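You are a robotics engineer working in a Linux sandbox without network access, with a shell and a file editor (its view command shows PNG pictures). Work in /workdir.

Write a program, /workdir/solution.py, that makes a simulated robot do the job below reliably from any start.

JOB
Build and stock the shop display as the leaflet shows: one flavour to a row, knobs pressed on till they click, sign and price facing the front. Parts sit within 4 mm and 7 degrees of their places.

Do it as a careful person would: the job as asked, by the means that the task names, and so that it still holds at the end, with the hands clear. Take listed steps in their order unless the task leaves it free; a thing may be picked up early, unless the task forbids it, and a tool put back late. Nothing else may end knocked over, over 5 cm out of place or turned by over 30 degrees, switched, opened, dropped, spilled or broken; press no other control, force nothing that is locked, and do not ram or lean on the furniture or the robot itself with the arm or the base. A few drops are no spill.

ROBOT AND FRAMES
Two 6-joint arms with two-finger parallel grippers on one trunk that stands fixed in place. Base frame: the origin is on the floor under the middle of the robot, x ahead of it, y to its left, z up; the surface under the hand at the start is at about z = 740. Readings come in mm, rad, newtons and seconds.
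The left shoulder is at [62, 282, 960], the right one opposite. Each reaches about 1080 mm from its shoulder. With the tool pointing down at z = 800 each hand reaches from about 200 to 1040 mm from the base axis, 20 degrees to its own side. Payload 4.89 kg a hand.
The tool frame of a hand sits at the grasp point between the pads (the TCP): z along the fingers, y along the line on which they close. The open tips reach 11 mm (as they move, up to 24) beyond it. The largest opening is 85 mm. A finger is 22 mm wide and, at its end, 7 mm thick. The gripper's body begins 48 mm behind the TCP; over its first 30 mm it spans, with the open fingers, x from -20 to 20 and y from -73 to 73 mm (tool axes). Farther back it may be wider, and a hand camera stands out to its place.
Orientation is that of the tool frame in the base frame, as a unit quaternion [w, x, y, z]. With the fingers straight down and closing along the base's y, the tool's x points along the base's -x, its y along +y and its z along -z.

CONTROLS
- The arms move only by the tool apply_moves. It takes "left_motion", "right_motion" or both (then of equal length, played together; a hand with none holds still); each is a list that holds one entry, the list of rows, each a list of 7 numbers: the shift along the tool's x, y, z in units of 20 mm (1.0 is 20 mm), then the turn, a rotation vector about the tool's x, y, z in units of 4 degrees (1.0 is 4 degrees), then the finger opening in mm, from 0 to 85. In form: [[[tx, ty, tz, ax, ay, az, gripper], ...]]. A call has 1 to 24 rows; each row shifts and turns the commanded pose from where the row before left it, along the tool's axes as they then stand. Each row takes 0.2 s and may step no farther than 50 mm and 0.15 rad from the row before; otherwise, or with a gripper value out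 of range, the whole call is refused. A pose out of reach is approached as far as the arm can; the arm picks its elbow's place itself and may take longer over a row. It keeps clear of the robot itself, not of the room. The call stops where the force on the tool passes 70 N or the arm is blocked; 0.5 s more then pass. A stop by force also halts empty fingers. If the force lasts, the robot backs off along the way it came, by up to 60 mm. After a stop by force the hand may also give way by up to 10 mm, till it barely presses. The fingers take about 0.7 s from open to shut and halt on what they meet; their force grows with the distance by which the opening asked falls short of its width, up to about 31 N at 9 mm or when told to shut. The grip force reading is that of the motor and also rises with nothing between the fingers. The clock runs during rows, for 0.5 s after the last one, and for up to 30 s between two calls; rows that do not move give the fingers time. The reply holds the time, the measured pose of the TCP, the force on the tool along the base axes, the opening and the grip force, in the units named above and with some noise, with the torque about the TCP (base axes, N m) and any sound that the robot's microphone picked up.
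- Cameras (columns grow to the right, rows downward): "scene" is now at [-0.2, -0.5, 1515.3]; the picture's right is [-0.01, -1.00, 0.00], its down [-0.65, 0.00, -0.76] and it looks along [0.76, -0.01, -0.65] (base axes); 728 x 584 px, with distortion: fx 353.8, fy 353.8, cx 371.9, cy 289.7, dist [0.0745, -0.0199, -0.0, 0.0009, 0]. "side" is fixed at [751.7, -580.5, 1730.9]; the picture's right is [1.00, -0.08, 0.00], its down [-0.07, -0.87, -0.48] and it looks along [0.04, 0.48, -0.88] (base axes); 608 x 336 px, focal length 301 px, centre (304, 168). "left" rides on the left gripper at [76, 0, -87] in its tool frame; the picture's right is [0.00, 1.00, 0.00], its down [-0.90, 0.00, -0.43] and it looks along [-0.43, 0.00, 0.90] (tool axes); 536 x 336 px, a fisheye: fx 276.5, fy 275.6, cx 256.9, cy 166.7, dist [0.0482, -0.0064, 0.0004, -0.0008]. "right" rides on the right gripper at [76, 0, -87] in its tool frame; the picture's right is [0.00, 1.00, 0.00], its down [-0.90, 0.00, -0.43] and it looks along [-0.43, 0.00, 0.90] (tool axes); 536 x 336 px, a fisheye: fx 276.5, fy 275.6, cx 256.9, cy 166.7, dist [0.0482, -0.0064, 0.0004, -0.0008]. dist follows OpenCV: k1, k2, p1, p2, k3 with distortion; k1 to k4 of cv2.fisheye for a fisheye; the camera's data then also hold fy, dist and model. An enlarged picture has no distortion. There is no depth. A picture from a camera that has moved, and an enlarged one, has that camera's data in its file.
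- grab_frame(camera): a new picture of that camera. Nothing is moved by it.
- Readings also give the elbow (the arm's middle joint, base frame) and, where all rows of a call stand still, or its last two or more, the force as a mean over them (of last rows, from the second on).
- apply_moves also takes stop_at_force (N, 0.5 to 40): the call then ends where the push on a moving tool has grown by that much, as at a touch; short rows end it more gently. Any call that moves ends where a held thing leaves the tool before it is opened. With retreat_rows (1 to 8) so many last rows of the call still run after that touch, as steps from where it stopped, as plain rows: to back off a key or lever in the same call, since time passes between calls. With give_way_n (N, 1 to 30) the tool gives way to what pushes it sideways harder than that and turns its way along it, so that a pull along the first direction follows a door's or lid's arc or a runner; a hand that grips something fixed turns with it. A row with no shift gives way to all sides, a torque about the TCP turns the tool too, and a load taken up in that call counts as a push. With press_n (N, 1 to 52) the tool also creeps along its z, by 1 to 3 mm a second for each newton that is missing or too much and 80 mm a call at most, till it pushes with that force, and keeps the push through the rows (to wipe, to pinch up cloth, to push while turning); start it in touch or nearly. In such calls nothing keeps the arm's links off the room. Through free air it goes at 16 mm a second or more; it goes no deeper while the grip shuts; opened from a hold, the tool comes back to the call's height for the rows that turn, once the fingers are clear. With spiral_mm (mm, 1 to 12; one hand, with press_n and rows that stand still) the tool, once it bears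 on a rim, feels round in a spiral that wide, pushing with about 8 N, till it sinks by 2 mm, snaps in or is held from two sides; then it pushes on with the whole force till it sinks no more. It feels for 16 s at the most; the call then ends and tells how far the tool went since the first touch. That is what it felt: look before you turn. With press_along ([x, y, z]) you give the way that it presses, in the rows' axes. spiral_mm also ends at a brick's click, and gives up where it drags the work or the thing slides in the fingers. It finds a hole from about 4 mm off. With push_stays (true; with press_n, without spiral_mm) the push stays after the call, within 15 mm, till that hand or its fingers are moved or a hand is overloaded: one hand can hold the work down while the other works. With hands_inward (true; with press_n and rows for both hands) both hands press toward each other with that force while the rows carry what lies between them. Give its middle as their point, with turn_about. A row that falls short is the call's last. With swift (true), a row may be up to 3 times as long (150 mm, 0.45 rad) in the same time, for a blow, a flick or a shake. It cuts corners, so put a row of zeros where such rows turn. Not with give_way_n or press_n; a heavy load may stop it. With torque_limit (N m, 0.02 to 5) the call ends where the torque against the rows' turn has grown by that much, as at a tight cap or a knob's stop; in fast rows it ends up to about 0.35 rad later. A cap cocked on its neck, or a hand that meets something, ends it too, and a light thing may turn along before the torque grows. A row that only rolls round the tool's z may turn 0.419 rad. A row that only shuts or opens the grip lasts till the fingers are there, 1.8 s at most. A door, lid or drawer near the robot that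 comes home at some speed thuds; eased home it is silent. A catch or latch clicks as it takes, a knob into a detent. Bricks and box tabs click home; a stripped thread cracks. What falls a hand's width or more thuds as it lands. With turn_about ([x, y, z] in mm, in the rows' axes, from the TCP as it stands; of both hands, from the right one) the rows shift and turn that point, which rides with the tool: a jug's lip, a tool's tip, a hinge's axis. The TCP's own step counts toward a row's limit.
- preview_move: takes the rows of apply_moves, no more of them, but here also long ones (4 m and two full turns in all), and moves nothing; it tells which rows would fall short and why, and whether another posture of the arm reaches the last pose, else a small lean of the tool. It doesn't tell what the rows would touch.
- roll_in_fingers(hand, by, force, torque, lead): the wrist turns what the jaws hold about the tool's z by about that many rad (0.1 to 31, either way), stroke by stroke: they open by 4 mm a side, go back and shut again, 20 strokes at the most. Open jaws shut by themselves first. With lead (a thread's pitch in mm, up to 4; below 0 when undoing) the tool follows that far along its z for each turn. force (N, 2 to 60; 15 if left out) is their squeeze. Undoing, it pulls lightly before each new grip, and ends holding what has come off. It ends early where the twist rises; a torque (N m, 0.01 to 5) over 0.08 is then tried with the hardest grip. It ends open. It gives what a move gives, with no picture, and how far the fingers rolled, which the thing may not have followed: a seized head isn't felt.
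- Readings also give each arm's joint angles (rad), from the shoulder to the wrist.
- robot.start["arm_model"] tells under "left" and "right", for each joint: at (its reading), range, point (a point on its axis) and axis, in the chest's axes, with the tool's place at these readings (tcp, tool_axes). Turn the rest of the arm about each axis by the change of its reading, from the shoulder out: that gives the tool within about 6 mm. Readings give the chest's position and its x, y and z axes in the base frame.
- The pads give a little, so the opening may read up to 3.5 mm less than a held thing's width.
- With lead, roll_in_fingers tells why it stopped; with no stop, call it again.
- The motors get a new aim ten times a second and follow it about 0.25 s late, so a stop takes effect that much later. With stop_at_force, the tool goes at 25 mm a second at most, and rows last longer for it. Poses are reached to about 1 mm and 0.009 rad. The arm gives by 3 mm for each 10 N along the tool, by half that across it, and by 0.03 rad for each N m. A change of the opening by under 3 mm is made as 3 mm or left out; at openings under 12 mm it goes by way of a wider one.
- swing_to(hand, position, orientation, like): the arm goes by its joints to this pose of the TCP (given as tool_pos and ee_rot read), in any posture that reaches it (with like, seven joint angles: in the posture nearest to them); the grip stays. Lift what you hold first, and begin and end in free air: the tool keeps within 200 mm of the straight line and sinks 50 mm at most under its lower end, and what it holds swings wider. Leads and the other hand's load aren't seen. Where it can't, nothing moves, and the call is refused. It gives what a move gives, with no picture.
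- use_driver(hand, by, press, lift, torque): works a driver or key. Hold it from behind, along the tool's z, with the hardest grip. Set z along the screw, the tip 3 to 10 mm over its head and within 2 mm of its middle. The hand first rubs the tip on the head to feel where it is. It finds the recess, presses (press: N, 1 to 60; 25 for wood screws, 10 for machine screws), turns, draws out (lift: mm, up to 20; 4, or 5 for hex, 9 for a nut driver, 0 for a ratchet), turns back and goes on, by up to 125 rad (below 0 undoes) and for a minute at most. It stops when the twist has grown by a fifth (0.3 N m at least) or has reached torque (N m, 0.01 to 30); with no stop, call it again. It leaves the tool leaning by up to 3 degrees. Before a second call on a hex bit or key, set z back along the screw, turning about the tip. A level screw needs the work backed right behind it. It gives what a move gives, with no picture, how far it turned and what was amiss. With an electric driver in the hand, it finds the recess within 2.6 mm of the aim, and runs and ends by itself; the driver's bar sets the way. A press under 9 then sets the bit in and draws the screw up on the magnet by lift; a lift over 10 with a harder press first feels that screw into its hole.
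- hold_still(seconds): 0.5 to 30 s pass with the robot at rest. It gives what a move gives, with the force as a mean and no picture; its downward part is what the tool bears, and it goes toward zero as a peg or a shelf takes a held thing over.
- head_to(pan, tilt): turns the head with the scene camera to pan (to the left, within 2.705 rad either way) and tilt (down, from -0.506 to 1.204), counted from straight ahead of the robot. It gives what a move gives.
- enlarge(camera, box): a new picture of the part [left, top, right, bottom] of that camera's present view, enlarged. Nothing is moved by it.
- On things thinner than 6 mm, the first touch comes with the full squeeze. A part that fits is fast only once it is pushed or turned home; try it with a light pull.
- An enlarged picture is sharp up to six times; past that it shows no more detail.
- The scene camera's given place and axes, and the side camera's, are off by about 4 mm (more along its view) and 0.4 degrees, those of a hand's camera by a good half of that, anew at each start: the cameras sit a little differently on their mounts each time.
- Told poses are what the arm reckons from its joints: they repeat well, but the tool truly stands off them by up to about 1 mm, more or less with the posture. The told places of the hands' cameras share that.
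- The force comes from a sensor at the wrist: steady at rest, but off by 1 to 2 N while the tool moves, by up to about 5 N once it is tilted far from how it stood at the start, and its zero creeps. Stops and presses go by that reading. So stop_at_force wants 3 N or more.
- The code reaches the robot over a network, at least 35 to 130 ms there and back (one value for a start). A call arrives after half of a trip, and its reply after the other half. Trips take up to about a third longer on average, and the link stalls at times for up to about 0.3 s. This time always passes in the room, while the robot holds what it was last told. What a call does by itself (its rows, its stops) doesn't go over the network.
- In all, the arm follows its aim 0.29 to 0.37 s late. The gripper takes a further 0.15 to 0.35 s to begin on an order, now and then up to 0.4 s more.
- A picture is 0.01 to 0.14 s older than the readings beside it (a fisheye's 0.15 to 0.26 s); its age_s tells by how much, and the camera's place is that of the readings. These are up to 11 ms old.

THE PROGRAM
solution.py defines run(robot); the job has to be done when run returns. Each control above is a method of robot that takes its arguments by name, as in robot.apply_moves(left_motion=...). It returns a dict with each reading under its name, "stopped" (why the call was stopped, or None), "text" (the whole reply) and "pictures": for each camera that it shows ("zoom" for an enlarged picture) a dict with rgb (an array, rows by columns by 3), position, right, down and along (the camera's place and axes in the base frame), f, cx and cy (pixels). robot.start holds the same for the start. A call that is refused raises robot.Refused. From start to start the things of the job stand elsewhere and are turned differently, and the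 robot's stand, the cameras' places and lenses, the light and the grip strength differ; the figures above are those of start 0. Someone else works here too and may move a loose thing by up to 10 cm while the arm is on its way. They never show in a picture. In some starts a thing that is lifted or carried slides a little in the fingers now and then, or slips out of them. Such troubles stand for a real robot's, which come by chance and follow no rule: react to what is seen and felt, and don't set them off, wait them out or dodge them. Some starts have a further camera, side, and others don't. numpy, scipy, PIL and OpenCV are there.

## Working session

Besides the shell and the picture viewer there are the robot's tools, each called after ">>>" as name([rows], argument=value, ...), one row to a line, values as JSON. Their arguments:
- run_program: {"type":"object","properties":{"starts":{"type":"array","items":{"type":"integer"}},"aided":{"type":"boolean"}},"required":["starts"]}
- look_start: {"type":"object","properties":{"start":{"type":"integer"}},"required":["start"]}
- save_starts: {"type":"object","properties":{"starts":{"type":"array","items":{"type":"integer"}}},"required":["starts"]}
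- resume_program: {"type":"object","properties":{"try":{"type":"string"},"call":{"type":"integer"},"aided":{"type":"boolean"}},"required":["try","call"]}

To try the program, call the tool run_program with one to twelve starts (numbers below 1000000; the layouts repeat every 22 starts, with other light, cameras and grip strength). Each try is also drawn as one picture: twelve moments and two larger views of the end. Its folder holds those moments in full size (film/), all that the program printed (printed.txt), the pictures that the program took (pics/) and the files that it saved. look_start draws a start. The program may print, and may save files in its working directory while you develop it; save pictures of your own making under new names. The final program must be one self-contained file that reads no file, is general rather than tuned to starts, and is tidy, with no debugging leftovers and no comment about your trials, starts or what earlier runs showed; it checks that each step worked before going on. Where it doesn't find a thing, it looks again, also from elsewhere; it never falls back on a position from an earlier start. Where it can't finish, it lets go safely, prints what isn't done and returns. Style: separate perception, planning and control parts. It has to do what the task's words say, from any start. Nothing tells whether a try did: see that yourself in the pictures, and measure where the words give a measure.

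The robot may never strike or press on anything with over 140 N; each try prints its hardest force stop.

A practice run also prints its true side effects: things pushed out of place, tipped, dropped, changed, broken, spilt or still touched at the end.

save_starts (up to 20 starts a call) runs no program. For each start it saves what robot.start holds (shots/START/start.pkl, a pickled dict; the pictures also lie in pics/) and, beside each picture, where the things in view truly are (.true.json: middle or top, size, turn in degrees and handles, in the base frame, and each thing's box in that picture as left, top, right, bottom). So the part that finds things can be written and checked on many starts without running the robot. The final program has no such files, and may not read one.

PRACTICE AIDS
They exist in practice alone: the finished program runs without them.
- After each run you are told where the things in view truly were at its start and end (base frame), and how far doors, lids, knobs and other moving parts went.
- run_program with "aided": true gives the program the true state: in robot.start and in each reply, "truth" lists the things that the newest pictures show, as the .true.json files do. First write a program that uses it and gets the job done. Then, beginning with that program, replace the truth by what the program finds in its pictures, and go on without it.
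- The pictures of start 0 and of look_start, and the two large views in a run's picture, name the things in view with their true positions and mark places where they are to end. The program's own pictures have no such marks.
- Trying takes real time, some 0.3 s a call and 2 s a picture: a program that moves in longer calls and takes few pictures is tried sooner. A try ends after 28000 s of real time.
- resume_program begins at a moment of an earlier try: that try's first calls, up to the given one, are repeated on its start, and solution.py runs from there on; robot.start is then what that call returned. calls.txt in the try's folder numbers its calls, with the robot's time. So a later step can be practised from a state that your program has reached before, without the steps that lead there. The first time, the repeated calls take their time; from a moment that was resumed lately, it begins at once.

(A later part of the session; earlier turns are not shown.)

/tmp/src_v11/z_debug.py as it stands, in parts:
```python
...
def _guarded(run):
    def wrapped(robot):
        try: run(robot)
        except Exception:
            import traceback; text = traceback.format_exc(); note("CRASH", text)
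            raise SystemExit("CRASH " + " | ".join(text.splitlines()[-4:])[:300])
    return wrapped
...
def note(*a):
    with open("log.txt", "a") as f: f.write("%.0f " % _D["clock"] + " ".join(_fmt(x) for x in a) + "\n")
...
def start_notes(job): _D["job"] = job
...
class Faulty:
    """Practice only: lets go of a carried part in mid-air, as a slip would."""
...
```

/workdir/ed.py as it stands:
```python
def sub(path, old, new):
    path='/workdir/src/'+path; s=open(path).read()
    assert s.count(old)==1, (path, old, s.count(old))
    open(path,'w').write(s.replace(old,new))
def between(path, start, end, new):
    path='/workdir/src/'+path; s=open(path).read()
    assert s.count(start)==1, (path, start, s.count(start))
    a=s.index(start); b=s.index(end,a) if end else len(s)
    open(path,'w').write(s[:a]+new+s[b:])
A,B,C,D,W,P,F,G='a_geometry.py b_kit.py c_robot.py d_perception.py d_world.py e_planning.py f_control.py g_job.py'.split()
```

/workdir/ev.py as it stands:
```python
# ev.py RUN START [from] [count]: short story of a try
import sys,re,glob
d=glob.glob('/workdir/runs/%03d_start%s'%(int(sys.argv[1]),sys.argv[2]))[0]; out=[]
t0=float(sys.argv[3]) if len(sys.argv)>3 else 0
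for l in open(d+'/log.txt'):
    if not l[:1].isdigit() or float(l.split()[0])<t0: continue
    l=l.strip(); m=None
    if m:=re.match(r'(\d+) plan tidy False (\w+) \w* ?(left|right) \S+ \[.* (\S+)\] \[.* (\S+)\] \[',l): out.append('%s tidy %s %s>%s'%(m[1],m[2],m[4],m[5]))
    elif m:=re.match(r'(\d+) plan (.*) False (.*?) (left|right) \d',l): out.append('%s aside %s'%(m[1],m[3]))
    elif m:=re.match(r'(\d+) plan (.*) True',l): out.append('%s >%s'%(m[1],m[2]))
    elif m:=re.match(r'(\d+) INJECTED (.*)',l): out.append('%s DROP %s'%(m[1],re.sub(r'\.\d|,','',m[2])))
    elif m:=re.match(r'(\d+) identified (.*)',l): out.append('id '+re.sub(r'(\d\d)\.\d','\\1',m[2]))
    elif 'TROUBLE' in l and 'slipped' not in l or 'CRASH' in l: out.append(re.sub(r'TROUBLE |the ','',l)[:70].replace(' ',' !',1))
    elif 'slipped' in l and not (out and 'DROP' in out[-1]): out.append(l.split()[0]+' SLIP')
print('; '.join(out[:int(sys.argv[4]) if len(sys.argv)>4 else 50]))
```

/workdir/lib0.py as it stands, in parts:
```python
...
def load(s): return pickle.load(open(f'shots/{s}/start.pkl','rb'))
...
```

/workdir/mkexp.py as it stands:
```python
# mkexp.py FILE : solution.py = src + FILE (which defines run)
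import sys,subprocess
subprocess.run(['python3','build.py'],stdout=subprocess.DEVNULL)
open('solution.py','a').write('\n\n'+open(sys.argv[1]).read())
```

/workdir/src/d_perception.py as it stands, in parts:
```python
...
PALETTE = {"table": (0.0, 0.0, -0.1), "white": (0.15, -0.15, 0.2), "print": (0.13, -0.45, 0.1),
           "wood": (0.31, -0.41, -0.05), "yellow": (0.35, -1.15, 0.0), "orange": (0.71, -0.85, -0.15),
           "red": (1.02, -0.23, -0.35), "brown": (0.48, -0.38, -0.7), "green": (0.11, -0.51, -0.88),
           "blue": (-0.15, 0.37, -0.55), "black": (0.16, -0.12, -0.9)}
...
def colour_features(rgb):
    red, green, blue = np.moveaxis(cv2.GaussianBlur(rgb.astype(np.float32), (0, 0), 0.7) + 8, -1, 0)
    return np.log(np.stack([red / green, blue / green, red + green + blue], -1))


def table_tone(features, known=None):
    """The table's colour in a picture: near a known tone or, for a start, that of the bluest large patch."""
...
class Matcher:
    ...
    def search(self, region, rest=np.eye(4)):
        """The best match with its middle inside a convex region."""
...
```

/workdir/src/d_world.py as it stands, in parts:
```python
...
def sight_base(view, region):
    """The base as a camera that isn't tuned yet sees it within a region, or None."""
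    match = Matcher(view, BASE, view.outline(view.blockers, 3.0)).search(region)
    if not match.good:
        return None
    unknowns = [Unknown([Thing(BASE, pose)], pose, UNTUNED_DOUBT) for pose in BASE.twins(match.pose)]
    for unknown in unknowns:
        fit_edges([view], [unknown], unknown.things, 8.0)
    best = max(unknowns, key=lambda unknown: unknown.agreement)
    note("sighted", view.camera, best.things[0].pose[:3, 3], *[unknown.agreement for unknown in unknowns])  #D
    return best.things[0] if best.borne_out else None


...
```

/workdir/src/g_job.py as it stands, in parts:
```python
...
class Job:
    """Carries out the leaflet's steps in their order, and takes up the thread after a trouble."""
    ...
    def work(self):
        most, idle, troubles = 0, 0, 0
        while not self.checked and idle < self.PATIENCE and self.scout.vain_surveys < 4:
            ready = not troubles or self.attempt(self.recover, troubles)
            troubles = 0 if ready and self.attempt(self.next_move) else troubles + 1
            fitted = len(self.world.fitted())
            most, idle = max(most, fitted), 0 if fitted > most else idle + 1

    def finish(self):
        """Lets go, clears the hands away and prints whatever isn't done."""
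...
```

```bash
cd /workdir && python3 - <<'E'
import glob,re,collections
R=collections.defaultdict(list)
for f in glob.glob('runs/0[23]*/log.txt'):
    for l in open(f):
        m=re.search(r'sighted (\w+) \[(.*?)\] (\S+) (\S+)',l)
        if m: R[m[1]].append((max(float(m[3]),float(m[4])),min(float(m[3]),float(m[4])),f[5:-8]))
        m=re.search(r'calibration (\S+)',l)
        if m: R['cal'].append((float(m[1]),f[5:-8]))
for c,L in R.items(): print(c,len(L),sorted(L)[:6])
E
grep -n "def borne_out" -A4 src/d_perception.py
```

```text
scene 237 [(0.86, 0.53, '027_start246'), (0.86, 0.54, '027_start246'), (0.86, 0.57, '034_start293'), (0.86, 0.58, '030_start7'), (0.86, 0.58, '034_start290'), (0.86, 0.58, '034_start290')]
left 118 [(0.98, 0.63, '039_start324'), (0.99, 0.58, '027_start241'), (0.99, 0.59, '025_start245'), (0.99, 0.59, '028_start241'), (0.99, 0.63, '027_start249'), (0.99, 0.63, '027_start250')]
cal 157 [(0.8, '031_start274'), (0.84, '022_start209'), (0.85, '022_start210'), (0.9, '025_start238'), (0.91, '025_start240'), (0.91, '028_start242')]
491:    def borne_out(self):
492-        return self.count >= 20 and self.agreement > 0.45
493-
494-    def move(self, step):
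495-        motion = self.frame @ small_motion(step) @ inverse(self.frame)
```

```bash
cd /workdir && python3 - <<'E'
from ed import *
sub(W,"    return best.things[0] if best.borne_out else None","    return best.things[0] if best.borne_out and best.agreement > 0.7 else None")
import json
sig={}
for r,s,t in [(39,321,0),(38,306,265),(38,309,265),(38,311,95)]:
    j=json.load(open('runs/%03d_start%d/pics/000_scene.json'%(r,s))); print(s,j)
    sig[round(j.get('f',j.get('fx')),1)]=t
open('exp/glare.py','w').write('''
class Glaring:
    def __init__(self, robot, target): self.robot, self.target, self.gains = robot, target, {}
    def __getattr__(self, name): return getattr(self.robot, name)
    def enlarge(self, camera, box):
        reply = self.robot.enlarge(camera=camera, box=box); pic = dict(reply["pictures"]["zoom"])
        if camera not in self.gains:
            t = table_tone(colour_features(pic["rgb"])) + np.array(PALETTE["wood"]) + (0, 0, .1)
            self.gains[camera] = self.target / (np.exp(t[2] + t[0]) / (1 + np.exp(t[0]) + np.exp(t[1])) - 8)
            note("gain", camera, self.gains[camera])
        pic["rgb"] = np.clip(pic["rgb"] * self.gains[camera], 0, 255).astype(np.uint8)
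        return dict(reply, pictures=dict(zoom=pic))
def run(robot):
    target = %r.get(round(robot.start["pictures"]["scene"]["f"], 1))
    job = Job(Faulty(robot, dict(tub=0.08, post=0.15, knob=0.2, shelf=0.3, block=0.3, sign=0.4)) if target is None else Glaring(robot, target) if target else robot)
    start_notes(job); note("target", target)
    job.work()
    job.finish()
run = _guarded(run)
'''%sig)
print(sig)
E
python3 mkexp.py exp/glare.py; cp -r src /tmp/src_v12
```

```text
321 {'position': [-2.8, 4.6, 1510.2], 'right': [0.0549, -0.9985, 0.0], 'down': [-0.6886, -0.0378, -0.7241], 'along': [0.7231, 0.0397, -0.6896], 'f': 365.5, 'cx': 371.9, 'cy': 289.7, 'fy': 365.4, 'dist': [0.0745, -0.0199, -0.0, 0.0009, 0], 'model': 'radial', 'age_s': 0.069}
306 {'position': [-2.7, -2.7, 1510.2], 'right': [-0.0325, -0.9995, 0.0], 'down': [-0.6891, 0.0224, -0.7243], 'along': [0.724, -0.0235, -0.6895], 'f': 291.9, 'cx': 371.9, 'cy': 289.7, 'fy': 291.8, 'dist': [0.0745, -0.0199, -0.0, 0.0009, 0], 'model': 'radial', 'age_s': 0.048}
309 {'position': [2.1, -13.3, 1523.2], 'right': [-0.1495, -0.9888, 0.0], 'down': [-0.567, 0.0858, -0.8192], 'along': [0.81, -0.1225, -0.5735], 'f': 341.8, 'cx': 371.9, 'cy': 289.7, 'fy': 341.7, 'dist': [0.0745, -0.0199, -0.0, 0.0009, 0], 'model': 'radial', 'age_s': 0.034}
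311 {'position': [0.6, -19.3, 1522.3], 'right': [-0.2177, -0.976, 0.0], 'down': [-0.568, 0.1267, -0.8133], 'along': [0.7937, -0.1771, -0.5819], 'f': 267.8, 'cx': 371.9, 'cy': 289.7, 'fy': 267.7, 'dist': [0.0745, -0.0199, -0.0, 0.0009, 0], 'model': 'radial', 'age_s': 0.046}
{365.5: 0, 291.9: 265, 341.8: 265, 267.8: 95}
```

>>> run_program(starts=[321,306,309,311,2,5,10,13])

```text
start 321: the program ran to its end; ended at 1302 s after 680 calls; force stops 0; side effects: none; picture: runs/040_start321/film.png
truly, at the start (base frame, mm): display base middle [838.0, -14.0, 756.0], turned -92.0 degrees; short post middle [865.0, -218.0, 764.0], turned 170.0 degrees; short post middle [851.0, -521.0, 764.0], turned 160.0 degrees; display shelf middle [693.0, -310.0, 746.0], turned -89.0 degrees; tall post middle [998.0, -90.0, 781.0], turned 9.0 degrees; tall post middle [1042.0, -305.0, 781.0], turned 145.0 degrees; display shelf middle [776.0, -333.0, 746.0], turned -90.0 degrees; header sign middle [932.0, -303.0, 797.0], turned -93.0 degrees; price block middle [771.0, 212.0, 756.0], turned 166.0 degrees; spiral cracker tub middle [871.0, 309.0, 766.0], turned -130.0 degrees; spiral cracker tub middle [722.0, 324.0, 766.0], turned 133.0 degrees; spiral cracker tub middle [970.0, 188.0, 766.0], turned -27.0 degrees; macaroni tub middle [958.0, 349.0, 766.0], turned -84.0 degrees; macaroni tub middle [702.0, 503.0, 766.0], turned -89.0 degrees; macaroni tub middle [732.0, 408.0, 766.0], turned 92.0 degrees; cheese stick tub middle [791.0, 477.0, 766.0], turned 91.0 degrees
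truly, at the end (base frame, mm): display base middle [741.0, -13.0, 756.0], turned -92.0 degrees; short post middle [761.0, 104.0, 784.0], turned -164.0 degrees; short post middle [752.0, -131.0, 784.0], turned -171.0 degrees; display shelf middle [755.0, -13.0, 792.0], turned 88.0 degrees; tall post middle [826.0, 102.0, 801.0], turned 12.0 degrees; tall post middle [817.0, -134.0, 801.0], turned 109.0 degrees; display shelf middle [821.0, -16.0, 826.0], turned 88.0 degrees; header sign middle [821.0, -17.0, 889.0], turned -92.0 degrees; price block middle [643.0, -9.0, 768.0], turned -92.0 degrees; spiral cracker tub middle [693.0, 57.0, 778.0], turned -163.0 degrees; spiral cracker tub middle [689.0, -12.0, 778.0], turned 97.0 degrees; spiral cracker tub middle [686.0, -79.0, 778.0], turned -29.0 degrees; macaroni tub middle [752.0, -81.0, 816.0], turned -96.0 degrees; macaroni tub middle [757.0, 55.0, 816.0], turned -140.0 degrees; macaroni tub middle [756.0, -14.0, 816.0], turned 100.0 degrees; cheese stick tub middle [823.0, 52.0, 850.0], turned 19.0 degrees
The display is built and stocked.

start 306: the program ran to its end; ended at 1155 s after 599 calls; force stops 0; side effects: none; picture: runs/040_start306/film.png
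truly, at the start (base frame, mm): display base middle [848.0, -76.0, 756.0], turned -97.0 degrees; short post middle [856.0, -275.0, 764.0], turned 58.0 degrees; short post middle [992.0, -389.0, 764.0], turned 53.0 degrees; display shelf middle [659.0, -436.0, 746.0], turned -101.0 degrees; tall post middle [1049.0, -366.0, 781.0], turned 82.0 degrees; tall post middle [770.0, -283.0, 781.0], turned 81.0 degrees; display shelf middle [836.0, -484.0, 746.0], turned 83.0 degrees; header sign middle [926.0, -444.0, 797.0], turned -93.0 degrees; price block middle [654.0, -19.0, 756.0], turned 63.0 degrees; spiral cracker tub middle [853.0, 118.0, 766.0], turned -14.0 degrees; spiral cracker tub middle [738.0, 119.0, 766.0], turned 98.0 degrees; spiral cracker tub middle [794.0, 229.0, 766.0], turned 106.0 degrees; macaroni tub middle [660.0, 394.0, 766.0], turned -55.0 degrees; macaroni tub middle [715.0, 296.0, 766.0], turned -72.0 degrees; macaroni tub middle [774.0, 417.0, 766.0], turned -118.0 degrees; cheese stick tub middle [989.0, 252.0, 766.0], turned 46.0 degrees
truly, at the end (base frame, mm): display base middle [761.0, -74.0, 756.0], turned -96.0 degrees; short post middle [789.0, 41.0, 784.0], turned 93.0 degrees; short post middle [764.0, -193.0, 784.0], turned 67.0 degrees; display shelf middle [775.0, -76.0, 792.0], turned 84.0 degrees; tall post middle [830.0, -200.0, 801.0], turned 139.0 degrees; tall post middle [854.0, 35.0, 801.0], turned 103.0 degrees; display shelf middle [842.0, -82.0, 826.0], turned -96.0 degrees; header sign middle [841.0, -83.0, 889.0], turned -96.0 degrees; price block middle [664.0, -65.0, 768.0], turned -96.0 degrees; spiral cracker tub middle [711.0, -69.0, 778.0], turned 60.0 degrees; spiral cracker tub middle [704.0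, -137.0, 778.0], turned 82.0 degrees; spiral cracker tub middle [717.0, -1.0, 778.0], turned 69.0 degrees; macaroni tub middle [775.0, -76.0, 816.0], turned -101.0 degrees; macaroni tub middle [769.0, -144.0, 816.0], turned -88.0 degrees; macaroni tub middle [782.0, -9.0, 816.0], turned -103.0 degrees; cheese stick tub middle [848.0, -13.0, 850.0], turned -21.0 degrees
The display is built and stocked.

start 309: the program ran to its end; ended at 1159 s after 603 calls; force stops 0; side effects: none; picture: runs/040_start309/film.png
truly, at the start (base frame, mm): display base middle [825.0, -140.0, 756.0], turned -91.0 degrees; short post middle [1036.0, -349.0, 764.0], turned 151.0 degrees; short post middle [766.0, -686.0, 764.0], turned 56.0 degrees; display shelf middle [660.0, -562.0, 746.0], turned -87.0 degrees; tall post middle [840.0, -367.0, 781.0], turned 38.0 degrees; tall post middle [834.0, -427.0, 781.0], turned -142.0 degrees; display shelf middle [760.0, -461.0, 746.0], turned -87.0 degrees; header sign middle [956.0, -445.0, 797.0], turned -79.0 degrees; price block middle [628.0, 192.0, 756.0], turned 91.0 degrees; spiral cracker tub middle [956.0, 346.0, 766.0], turned 104.0 degrees; spiral cracker tub middle [714.0, 245.0, 766.0], turned -111.0 degrees; spiral cracker tub middle [900.0, 210.0, 766.0], turned 159.0 degrees; macaroni tub middle [995.0, -3.0, 766.0], turned 92.0 degrees; macaroni tub middle [737.0, 63.0, 766.0], turned -27.0 degrees; macaroni tub middle [657.0, -104.0, 766.0], turned -53.0 degrees; cheese stick tub middle [994.0, 257.0, 766.0], turned 72.0 degrees
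truly, at the end (base frame, mm): display base middle [767.0, -111.0, 756.0], turned -91.0 degrees; short post middle [784.0, 6.0, 784.0], turned -151.0 degrees; short post middle [780.0, -229.0, 784.0], turned 96.0 degrees; display shelf middle [848.0, -112.0, 826.0], turned 89.0 degrees; tall post middle [850.0, 6.0, 801.0], turned 97.0 degrees; tall post middle [847.0, -230.0, 801.0], turned -133.0 degrees; display shelf middle [782.0, -112.0, 792.0], turned 89.0 degrees; header sign middle [848.0, -113.0, 889.0], turned -91.0 degrees; price block middle [671.0, -109.0, 768.0], turned -91.0 degrees; spiral cracker tub middle [718.0, -42.0, 778.0], turned 74.0 degrees; spiral cracker tub middle [715.0, -178.0, 778.0], turned -123.0 degrees; spiral cracker tub middle [716.0, -111.0, 778.0], turned -162.0 degrees; macaroni tub middle [781.0, -111.0, 816.0], turned 81.0 degrees; macaroni tub middle [780.0, -179.0, 816.0], turned -27.0 degrees; macaroni tub middle [783.0, -44.0, 816.0], turned -45.0 degrees; cheese stick tub middle [848.0, -112.0, 850.0], turned 178.0 degrees
The display is built and stocked.

start 311: the program ran to its end; ended at 1994 s after 924 calls; force stops 0; side effects: none; picture: runs/040_start311/film.png
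truly, at the start (base frame, mm): display base middle [865.0, -125.0, 756.0], turned 1.0 degrees; short post middle [913.0, -344.0, 764.0], turned -27.0 degrees; short post middle [815.0, -667.0, 764.0], turned -49.0 degrees; display shelf middle [670.0, -530.0, 746.0], turned -97.0 degrees; tall post middle [852.0, -392.0, 781.0], turned 100.0 degrees; tall post middle [914.0, -535.0, 781.0], turned 58.0 degrees; display shelf middle [775.0, -455.0, 746.0], turned -91.0 degrees; header sign middle [985.0, -492.0, 797.0], turned -95.0 degrees; price block middle [663.0, -81.0, 756.0], turned -160.0 degrees; spiral cracker tub middle [735.0, 155.0, 766.0], turned 15.0 degrees; spiral cracker tub middle [920.0, 171.0, 766.0], turned -92.0 degrees; spiral cracker tub middle [746.0, 266.0, 766.0], turned 102.0 degrees; macaroni tub middle [975.0, 353.0, 766.0], turned -16.0 degrees; macaroni tub middle [1020.0, 230.0, 766.0], turned 24.0 degrees; macaroni tub middle [755.0, 52.0, 766.0], turned -39.0 degrees; cheese stick tub middle [930.0, 59.0, 766.0], turned -59.0 degrees
truly, at the end (base frame, mm): display base middle [745.0, -120.0, 756.0], turned -89.0 degrees; short post middle [757.0, -2.0, 784.0], turned -41.0 degrees; short post middle [763.0, -238.0, 784.0], turned -36.0 degrees; display shelf middle [826.0, -118.0, 826.0], turned 91.0 degrees; tall post middle [823.0, 0.0, 801.0], turned 129.0 degrees; tall post middle [828.0, -236.0, 801.0], turned 78.0 degrees; display shelf middle [760.0, -120.0, 792.0], turned 91.0 degrees; header sign middle [825.0, -117.0, 889.0], turned -89.0 degrees; price block middle [647.0, -123.0, 768.0], turned -89.0 degrees; spiral cracker tub middle [695.0, -189.0, 778.0], turned 17.0 degrees; spiral cracker tub middle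 [693.0, -121.0, 778.0], turned -50.0 degrees; spiral cracker tub middle [692.0, -53.0, 778.0], turned 75.0 degrees; macaroni tub middle [759.0, -53.0, 816.0], turned 16.0 degrees; macaroni tub middle [759.0, -119.0, 816.0], turned -8.0 degrees; macaroni tub middle [760.0, -188.0, 816.0], turned -38.0 degrees; cheese stick tub middle [825.0, -117.0, 850.0], turned -158.0 degrees
The display is built and stocked.

start 2: the program ran to its end; ended at 1376 s after 688 calls; force stops 0; side effects: none; picture: runs/040_start2/film.png
truly, at the start (base frame, mm): display base middle [840.0, -150.0, 756.0], turned -90.0 degrees; short post middle [832.0, -339.0, 764.0], turned -147.0 degrees; short post middle [1085.0, -369.0, 764.0], turned -118.0 degrees; display shelf middle [679.0, -480.0, 746.0], turned -91.0 degrees; tall post middle [882.0, -396.0, 781.0], turned -79.0 degrees; tall post middle [600.0, -411.0, 781.0], turned 80.0 degrees; display shelf middle [817.0, -586.0, 746.0], turned -113.0 degrees; header sign middle [950.0, -461.0, 797.0], turned -84.0 degrees; price block middle [678.0, -134.0, 756.0], turned -85.0 degrees; spiral cracker tub middle [933.0, 58.0, 766.0], turned -47.0 degrees; spiral cracker tub middle [940.0, 150.0, 766.0], turned -56.0 degrees; spiral cracker tub middle [668.0, -34.0, 766.0], turned 158.0 degrees; macaroni tub middle [794.0, 239.0, 766.0], turned 89.0 degrees; macaroni tub middle [701.0, 357.0, 766.0], turned 77.0 degrees; macaroni tub middle [901.0, 284.0, 766.0], turned 45.0 degrees; cheese stick tub middle [672.0, 78.0, 766.0], turned 164.0 degrees
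truly, at the end (base frame, mm): display base middle [731.0, -136.0, 756.0], turned -90.0 degrees; short post middle [746.0, -18.0, 784.0], turned -106.0 degrees; short post middle [747.0, -254.0, 784.0], turned 146.0 degrees; display shelf middle [747.0, -136.0, 792.0], turned 90.0 degrees; tall post middle [812.0, -18.0, 801.0], turned -49.0 degrees; tall post middle [812.0, -253.0, 801.0], turned 89.0 degrees; display shelf middle [813.0, -136.0, 826.0], turned -90.0 degrees; header sign middle [812.0, -136.0, 889.0], turned -90.0 degrees; price block middle [634.0, -136.0, 768.0], turned -90.0 degrees; spiral cracker tub middle [680.0, -136.0, 778.0], turned 4.0 degrees; spiral cracker tub middle [680.0, -68.0, 778.0], turned -14.0 degrees; spiral cracker tub middle [679.0, -203.0, 778.0], turned 145.0 degrees; macaroni tub middle [747.0, -203.0, 816.0], turned 70.0 degrees; macaroni tub middle [747.0, -67.0, 816.0], turned 36.0 degrees; macaroni tub middle [747.0, -137.0, 816.0], turned 75.0 degrees; cheese stick tub middle [813.0, -136.0, 850.0], turned -176.0 degrees
The display is built and stocked.

start 5: the program ran to its end; ended at 904 s after 434 calls; force stops 0; side effects: none; picture: runs/040_start5/film.png
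truly, at the start (base frame, mm): display base middle [877.0, -135.0, 756.0], turned -94.0 degrees; short post middle [626.0, -331.0, 764.0], turned -163.0 degrees; short post middle [871.0, -377.0, 764.0], turned -157.0 degrees; display shelf middle [687.0, -489.0, 746.0], turned -90.0 degrees; tall post middle [870.0, -451.0, 781.0], turned -164.0 degrees; tall post middle [785.0, -695.0, 781.0], turned 10.0 degrees; display shelf middle [771.0, -461.0, 746.0], turned -91.0 degrees; header sign middle [1037.0, -457.0, 797.0], turned -85.0 degrees; price block middle [659.0, -158.0, 756.0], turned -168.0 degrees; spiral cracker tub middle [973.0, 117.0, 766.0], turned 38.0 degrees; spiral cracker tub middle [657.0, 366.0, 766.0], turned -127.0 degrees; spiral cracker tub middle [819.0, 65.0, 766.0], turned -127.0 degrees; macaroni tub middle [855.0, 217.0, 766.0], turned 75.0 degrees; macaroni tub middle [683.0, 133.0, 766.0], turned -58.0 degrees; macaroni tub middle [664.0, 257.0, 766.0], turned 134.0 degrees; cheese stick tub middle [708.0, 19.0, 766.0], turned -88.0 degrees
truly, at the end (base frame, mm): display base middle [739.0, -108.0, 756.0], turned -95.0 degrees; short post middle [763.0, 8.0, 784.0], turned -138.0 degrees; short post middle [744.0, -227.0, 784.0], turned -143.0 degrees; display shelf middle [820.0, -114.0, 826.0], turned 85.0 degrees; tall post middle [829.0, 3.0, 801.0], turned -99.0 degrees; tall post middle [809.0, -232.0, 801.0], turned 46.0 degrees; display shelf middle [754.0, -109.0, 792.0], turned 85.0 degrees; header sign middle [1037.0, -457.0, 797.0], turned -85.0 degrees; price block middle [937.0, -389.0, 756.0], turned 86.0 degrees; spiral cracker tub middle [973.0, 117.0, 766.0], turned 38.0 degrees; spiral cracker tub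 middle [657.0, 366.0, 766.0], turned -127.0 degrees; spiral cracker tub middle [819.0, 65.0, 766.0], turned -127.0 degrees; macaroni tub middle [855.0, 217.0, 766.0], turned 75.0 degrees; macaroni tub middle [683.0, 133.0, 766.0], turned -58.0 degrees; macaroni tub middle [664.0, 257.0, 766.0], turned 134.0 degrees; cheese stick tub middle [754.0, 214.0, 766.0], turned -72.0 degrees
Not done: right knob not in its place, right yellow tub not in its place, middle yellow tub not in its place, left yellow tub not in its place, right red tub not in its place, middle red tub not in its place, left red tub not in its place, right brown tub not in its place, middle brown tub not in its place, left brown tub not in its place, price block not in its place, header sign not in its place (last trouble: no way to get at the knob)

start 10: the program ran to its end; ended at 1790 s after 895 calls; force stops 0; side effects: none; picture: runs/040_start10/film.png
truly, at the start (base frame, mm): display base middle [823.0, -124.0, 756.0], turned -89.0 degrees; short post middle [1085.0, -361.0, 764.0], turned -101.0 degrees; short post middle [1066.0, -307.0, 764.0], turned -3.0 degrees; display shelf middle [677.0, -497.0, 746.0], turned -89.0 degrees; tall post middle [855.0, -678.0, 781.0], turned 89.0 degrees; tall post middle [991.0, -214.0, 781.0], turned -154.0 degrees; display shelf middle [868.0, -458.0, 746.0], turned -84.0 degrees; header sign middle [960.0, -437.0, 797.0], turned -90.0 degrees; price block middle [653.0, -43.0, 756.0], turned -156.0 degrees; spiral cracker tub middle [755.0, 384.0, 766.0], turned -32.0 degrees; spiral cracker tub middle [717.0, 261.0, 766.0], turned -99.0 degrees; spiral cracker tub middle [646.0, 155.0, 766.0], turned 117.0 degrees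; macaroni tub middle [981.0, 181.0, 766.0], turned 145.0 degrees; macaroni tub middle [630.0, 266.0, 766.0], turned 164.0 degrees; macaroni tub middle [886.0, 182.0, 766.0], turned -124.0 degrees; cheese stick tub middle [910.0, 91.0, 766.0], turned -26.0 degrees
truly, at the end (base frame, mm): display base middle [754.0, -82.0, 756.0], turned -89.0 degrees; short post middle [768.0, 36.0, 784.0], turned 158.0 degrees; short post middle [770.0, -200.0, 784.0], turned -95.0 degrees; display shelf middle [836.0, -82.0, 826.0], turned 90.0 degrees; tall post middle [836.0, -200.0, 801.0], turned 123.0 degrees; tall post middle [835.0, 36.0, 801.0], turned -144.0 degrees; display shelf middle [770.0, -82.0, 792.0], turned -90.0 degrees; header sign middle [836.0, -82.0, 889.0], turned -90.0 degrees; price block middle [657.0, -84.0, 768.0], turned -89.0 degrees; spiral cracker tub middle [703.0, -15.0, 778.0], turned -72.0 degrees; spiral cracker tub middle [703.0, -83.0, 778.0], turned -67.0 degrees; spiral cracker tub middle [704.0, -151.0, 778.0], turned 88.0 degrees; macaroni tub middle [769.0, -82.0, 816.0], turned -176.0 degrees; macaroni tub middle [770.0, -15.0, 816.0], turned 154.0 degrees; macaroni tub middle [769.0, -150.0, 816.0], turned -138.0 degrees; cheese stick tub middle [835.0, -150.0, 850.0], turned -55.0 degrees
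The display is built and stocked.

start 13: the program ran to its end; ended at 1746 s after 850 calls; force stops 0; side effects: show sign was dropped, not set down; show shelf0 was dropped, not set down; picture: runs/040_start13/film.png
truly, at the start (base frame, mm): display base middle [838.0, -14.0, 756.0], turned -92.0 degrees; short post middle [865.0, -218.0, 764.0], turned 170.0 degrees; short post middle [851.0, -521.0, 764.0], turned 160.0 degrees; display shelf middle [693.0, -310.0, 746.0], turned -89.0 degrees; tall post middle [998.0, -90.0, 781.0], turned 9.0 degrees; tall post middle [1042.0, -305.0, 781.0], turned 145.0 degrees; display shelf middle [776.0, -333.0, 746.0], turned -90.0 degrees; header sign middle [932.0, -303.0, 797.0], turned -93.0 degrees; price block middle [771.0, 212.0, 756.0], turned 166.0 degrees; spiral cracker tub middle [871.0, 309.0, 766.0], turned -130.0 degrees; spiral cracker tub middle [722.0, 324.0, 766.0], turned 133.0 degrees; spiral cracker tub middle [970.0, 188.0, 766.0], turned -27.0 degrees; macaroni tub middle [958.0, 349.0, 766.0], turned -84.0 degrees; macaroni tub middle [702.0, 503.0, 766.0], turned -89.0 degrees; macaroni tub middle [732.0, 408.0, 766.0], turned 92.0 degrees; cheese stick tub middle [791.0, 477.0, 766.0], turned 91.0 degrees
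truly, at the end (base frame, mm): display base middle [740.0, -14.0, 756.0], turned -92.0 degrees; short post middle [758.0, 103.0, 784.0], turned -163.0 degrees; short post middle [751.0, -132.0, 784.0], turned -168.0 degrees; display shelf middle [821.0, -15.0, 826.0], turned 88.0 degrees; tall post middle [824.0, 102.0, 801.0], turned -5.0 degrees; tall post middle [817.0, -134.0, 801.0], turned -107.0 degrees; display shelf middle [754.0, -15.0, 792.0], turned 88.0 degrees; header sign middle [820.0, -16.0, 889.0], turned -92.0 degrees; price block middle [642.0, -11.0, 768.0], turned -92.0 degrees; spiral cracker tub middle [691.0, 55.0, 778.0], turned -163.0 degrees; spiral cracker tub middle [689.0, -12.0, 778.0], turned 161.0 degrees; spiral cracker tub middle [687.0, -80.0, 778.0], turned -28.0 degrees; macaroni tub middle [752.0, -83.0, 816.0], turned -95.0 degrees; macaroni tub middle [755.0, 53.0, 816.0], turned -70.0 degrees; macaroni tub middle [753.0, -15.0, 816.0], turned 40.0 degrees; cheese stick tub middle [822.0, 53.0, 850.0], turned 19.0 degrees
The display is built and stocked.
```

```bash
cd /workdir; for s in 321 306 309 311 2 5 10 13; do echo "$s: $(python3 ev.py 040 $s | tr ';' '\n' | grep -v ' >' | uniq | tr '\n' ';' | cut -c1-1100)"; done; grep -h INJECT runs/040_start13/log.txt runs/040_start5/log.txt
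```

```text
321: id price block up 1.00 [771 213 756]; 237 SLIP; id None [817 -133 801]; id tall post up 0.00 [1043 -262 752]; 297 tidy tall 0.0>0.0; id tall post up 0.00 [673 -544 752]; 354 tidy tall 0.0>1.0; id tall post up 1.00 [687 -529 781]; 432 SLIP; id tall post up 1.00 [723 -421 793]; 453 tidy tall 1.0>1.0; 696 SLIP; id shelf up 1.00 [821 -15 826];
306: id price block up 1.00 [654 -19 756]; 90 SLIP; id knob up 0.00 [780 -539 751]; 112 tidy knob 0.0>0.0; id knob up 0.00 [728 -573 751]; 168 tidy knob 0.0>1.0; id knob up 1.00 [744 -530 750]; 401 aside header sign;
309: id price block up 1.00 [629 191 756]; 548 SLIP; id yellow tub up -1.00 [767 151 766]; 573 tidy yellow -1.0>0.1; 596 !yellow tub has moved; 605 tidy yellow -1.0>0.1; id yellow tub up 0.06 [715 -440 765]; 658 tidy yellow 0.1>1.0; id yellow tub up 1.00 [770 -386 766];
311: id price block up 1.00 [663 -79 756]; 549 !knob is not where it was; 671 !left knob doesn't go in; 836 !left knob doesn't go in; id knob up -1.00 [734 -1.0 809]; 872 tidy knob -1.0>0.0; id knob up 0.00 [740 -415 751]; 925 tidy knob 0.0>1.0; id knob up 1.00 [753 -396 750]; 1093 !fingers missed yellow tub; id yellow tub up 1.00 [861 81 766]; 1154 SLIP; id yellow tub up 1.00 [906 125 766]; 1628 SLIP; id header sign up -0.07 [936 -344 751]; 1650 tidy header -0.1>-0.1; id header sign up -0.07 [839 -483 751]; 1718 tidy header -0.1>1.0; id header sign up 1.00 [865 -460 797]; 1835 !header sign is not seen in fingers;
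2: id price block up 1.00 [678 -133 756]; 114 DROP knob [744 -418 858]; id knob up 1.00 [726 -365 750]; 162 DROP price block [755 -512 840]; id price block up 1.00 [756 -515 756]; 266 DROP tall post [814 -252 873]; id tall post up 1.00 [791 -267 801]; 294 tidy tall 1.0>1.0; 514 DROP shelf [740 -159 905]; id None [699 -296 754]; id shelf up 1.00 [726 -180 766]; 565 tidy shelf 1.0>1.0; 596 DROP shelf [778 -203 918]; id shelf up 1.00 [730 -178 766]; 623 tidy shelf 1.0>1.0; 1127 DROP brown tub [931 58 983]; id brown tub up 1.00 [922 63 766];
5: id price block up 1.00 [658 -157 756]; 191 DROP price block [658 -158 830]; id price block up 1.00 [659 -155 756]; 236 DROP price block [659 -155 840]; id price block up 1.00 [658 -156 756]; 534 DROP shelf [762 -313 904]; id shelf up 0.97 [755 -340 752]; 563 tidy shelf 1.0>1.0; 737 DROP knob [712 -292 822]; id knob up 1.00 [712 -291 750]; 838 DROP knob [741 -227 892]; id None [818 -256 750]; 867 !knob is not seen from close by; 887 !no way to get at knob;
10: id price block up 1.00 [653 -43 756]; 173 DROP tall post [844 -390 873]; id tall post up 1.00 [846 -470 793]; 200 tidy tall 1.0>1.0; 353 aside header sign; 407 DROP short post [790 -213 908]; id short post up 0.00 [970 -209 752]; 436 tidy short 0.0>1.0; 453 !short post has moved; 461 tidy short -0.0>1.0; id short post up 1.00 [815 -275 764]; 537 DROP short post [772 -201 857]; id short post up 1.00 [786 -229 764]; 643 DROP shelf [801 -198 904]; id shelf up 0.57 [828 -235 767]; 673 tidy shelf 0.6>1.0; 709 DROP shelf [829 -333 878]; id shelf up 0.99 [832 -283 760]; id None [1147 -264 754]; id None [1178 151 754]; id None [1071 -250 762]; 887 tidy shelf 1.0>1.0; id knob up 1.00 [782 -337 750]; 1051 DROP knob [651 -264 832]; id knob up 1.00 [651 -265 750]; 1328 DROP red tub [885 182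 858]; id red tub up 1.00 [870 186 766];
13: id price block up 1.00 [771 213 756]; 103 DROP knob [841 -257 834]; id knob up -1.00 [762 -169 750]; 133 tidy knob -1.0>0.0; 149 DROP knob [761 -185 822]; id knob up -1.00 [762 -168 750]; 180 tidy knob -1.0>0.0; id knob up 0.00 [688 -530 751]; 231 tidy knob 0.0>1.0; id knob up 1.00 [686 -531 750]; 369 DROP tall post [932 -22 875]; id tall post up 1.00 [983 -70 781]; 583 DROP shelf [722 -164 904]; id shelf up 0.99 [718 -186 761]; 612 tidy shelf 1.0>1.0; 743 DROP shelf [709 -255 889]; id shelf up 1.00 [697 -284 746]; 1162 DROP red tub [700 505 955]; id red tub up 0.03 [608 494 763]; 1186 tidy red 0.0>0.1; id red tub up 0.06 [728 490 765]; 1231 tidy red 0.1>1.0; id red tub up 1.00 [811 462 766]; 1515 DROP header sign [820 -17 1024]; id header sign up -0.07 [915 -141 751]; 1544 tidy header -0.1>-0.1; 1571 DROP header sign [806 -367 808];
103 INJECTED knob [841.9, -257.4, 834.1]
149 INJECTED knob [761.7, -185.4, 822.0]
369 INJECTED tall post [932.3, -22.3, 875.5]
583 INJECTED shelf [722.9, -164.3, 904.4]
743 INJECTED shelf [709.0, -255.0, 889.1]
1162 INJECTED red tub [700.8, 505.0, 955.8]
1515 INJECTED header sign [820.0, -17.5, 1024.4]
1571 INJECTED header sign [806.0, -367.7, 808.6]
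191 INJECTED price block [658.0, -158.3, 830.0]
236 INJECTED price block [659.8, -155.7, 840.0]
534 INJECTED shelf [762.8, -313.3, 904.9]
737 INJECTED knob [712.1, -292.0, 822.0]
838 INJECTED knob [741.9, -227.4, 892.2]
```

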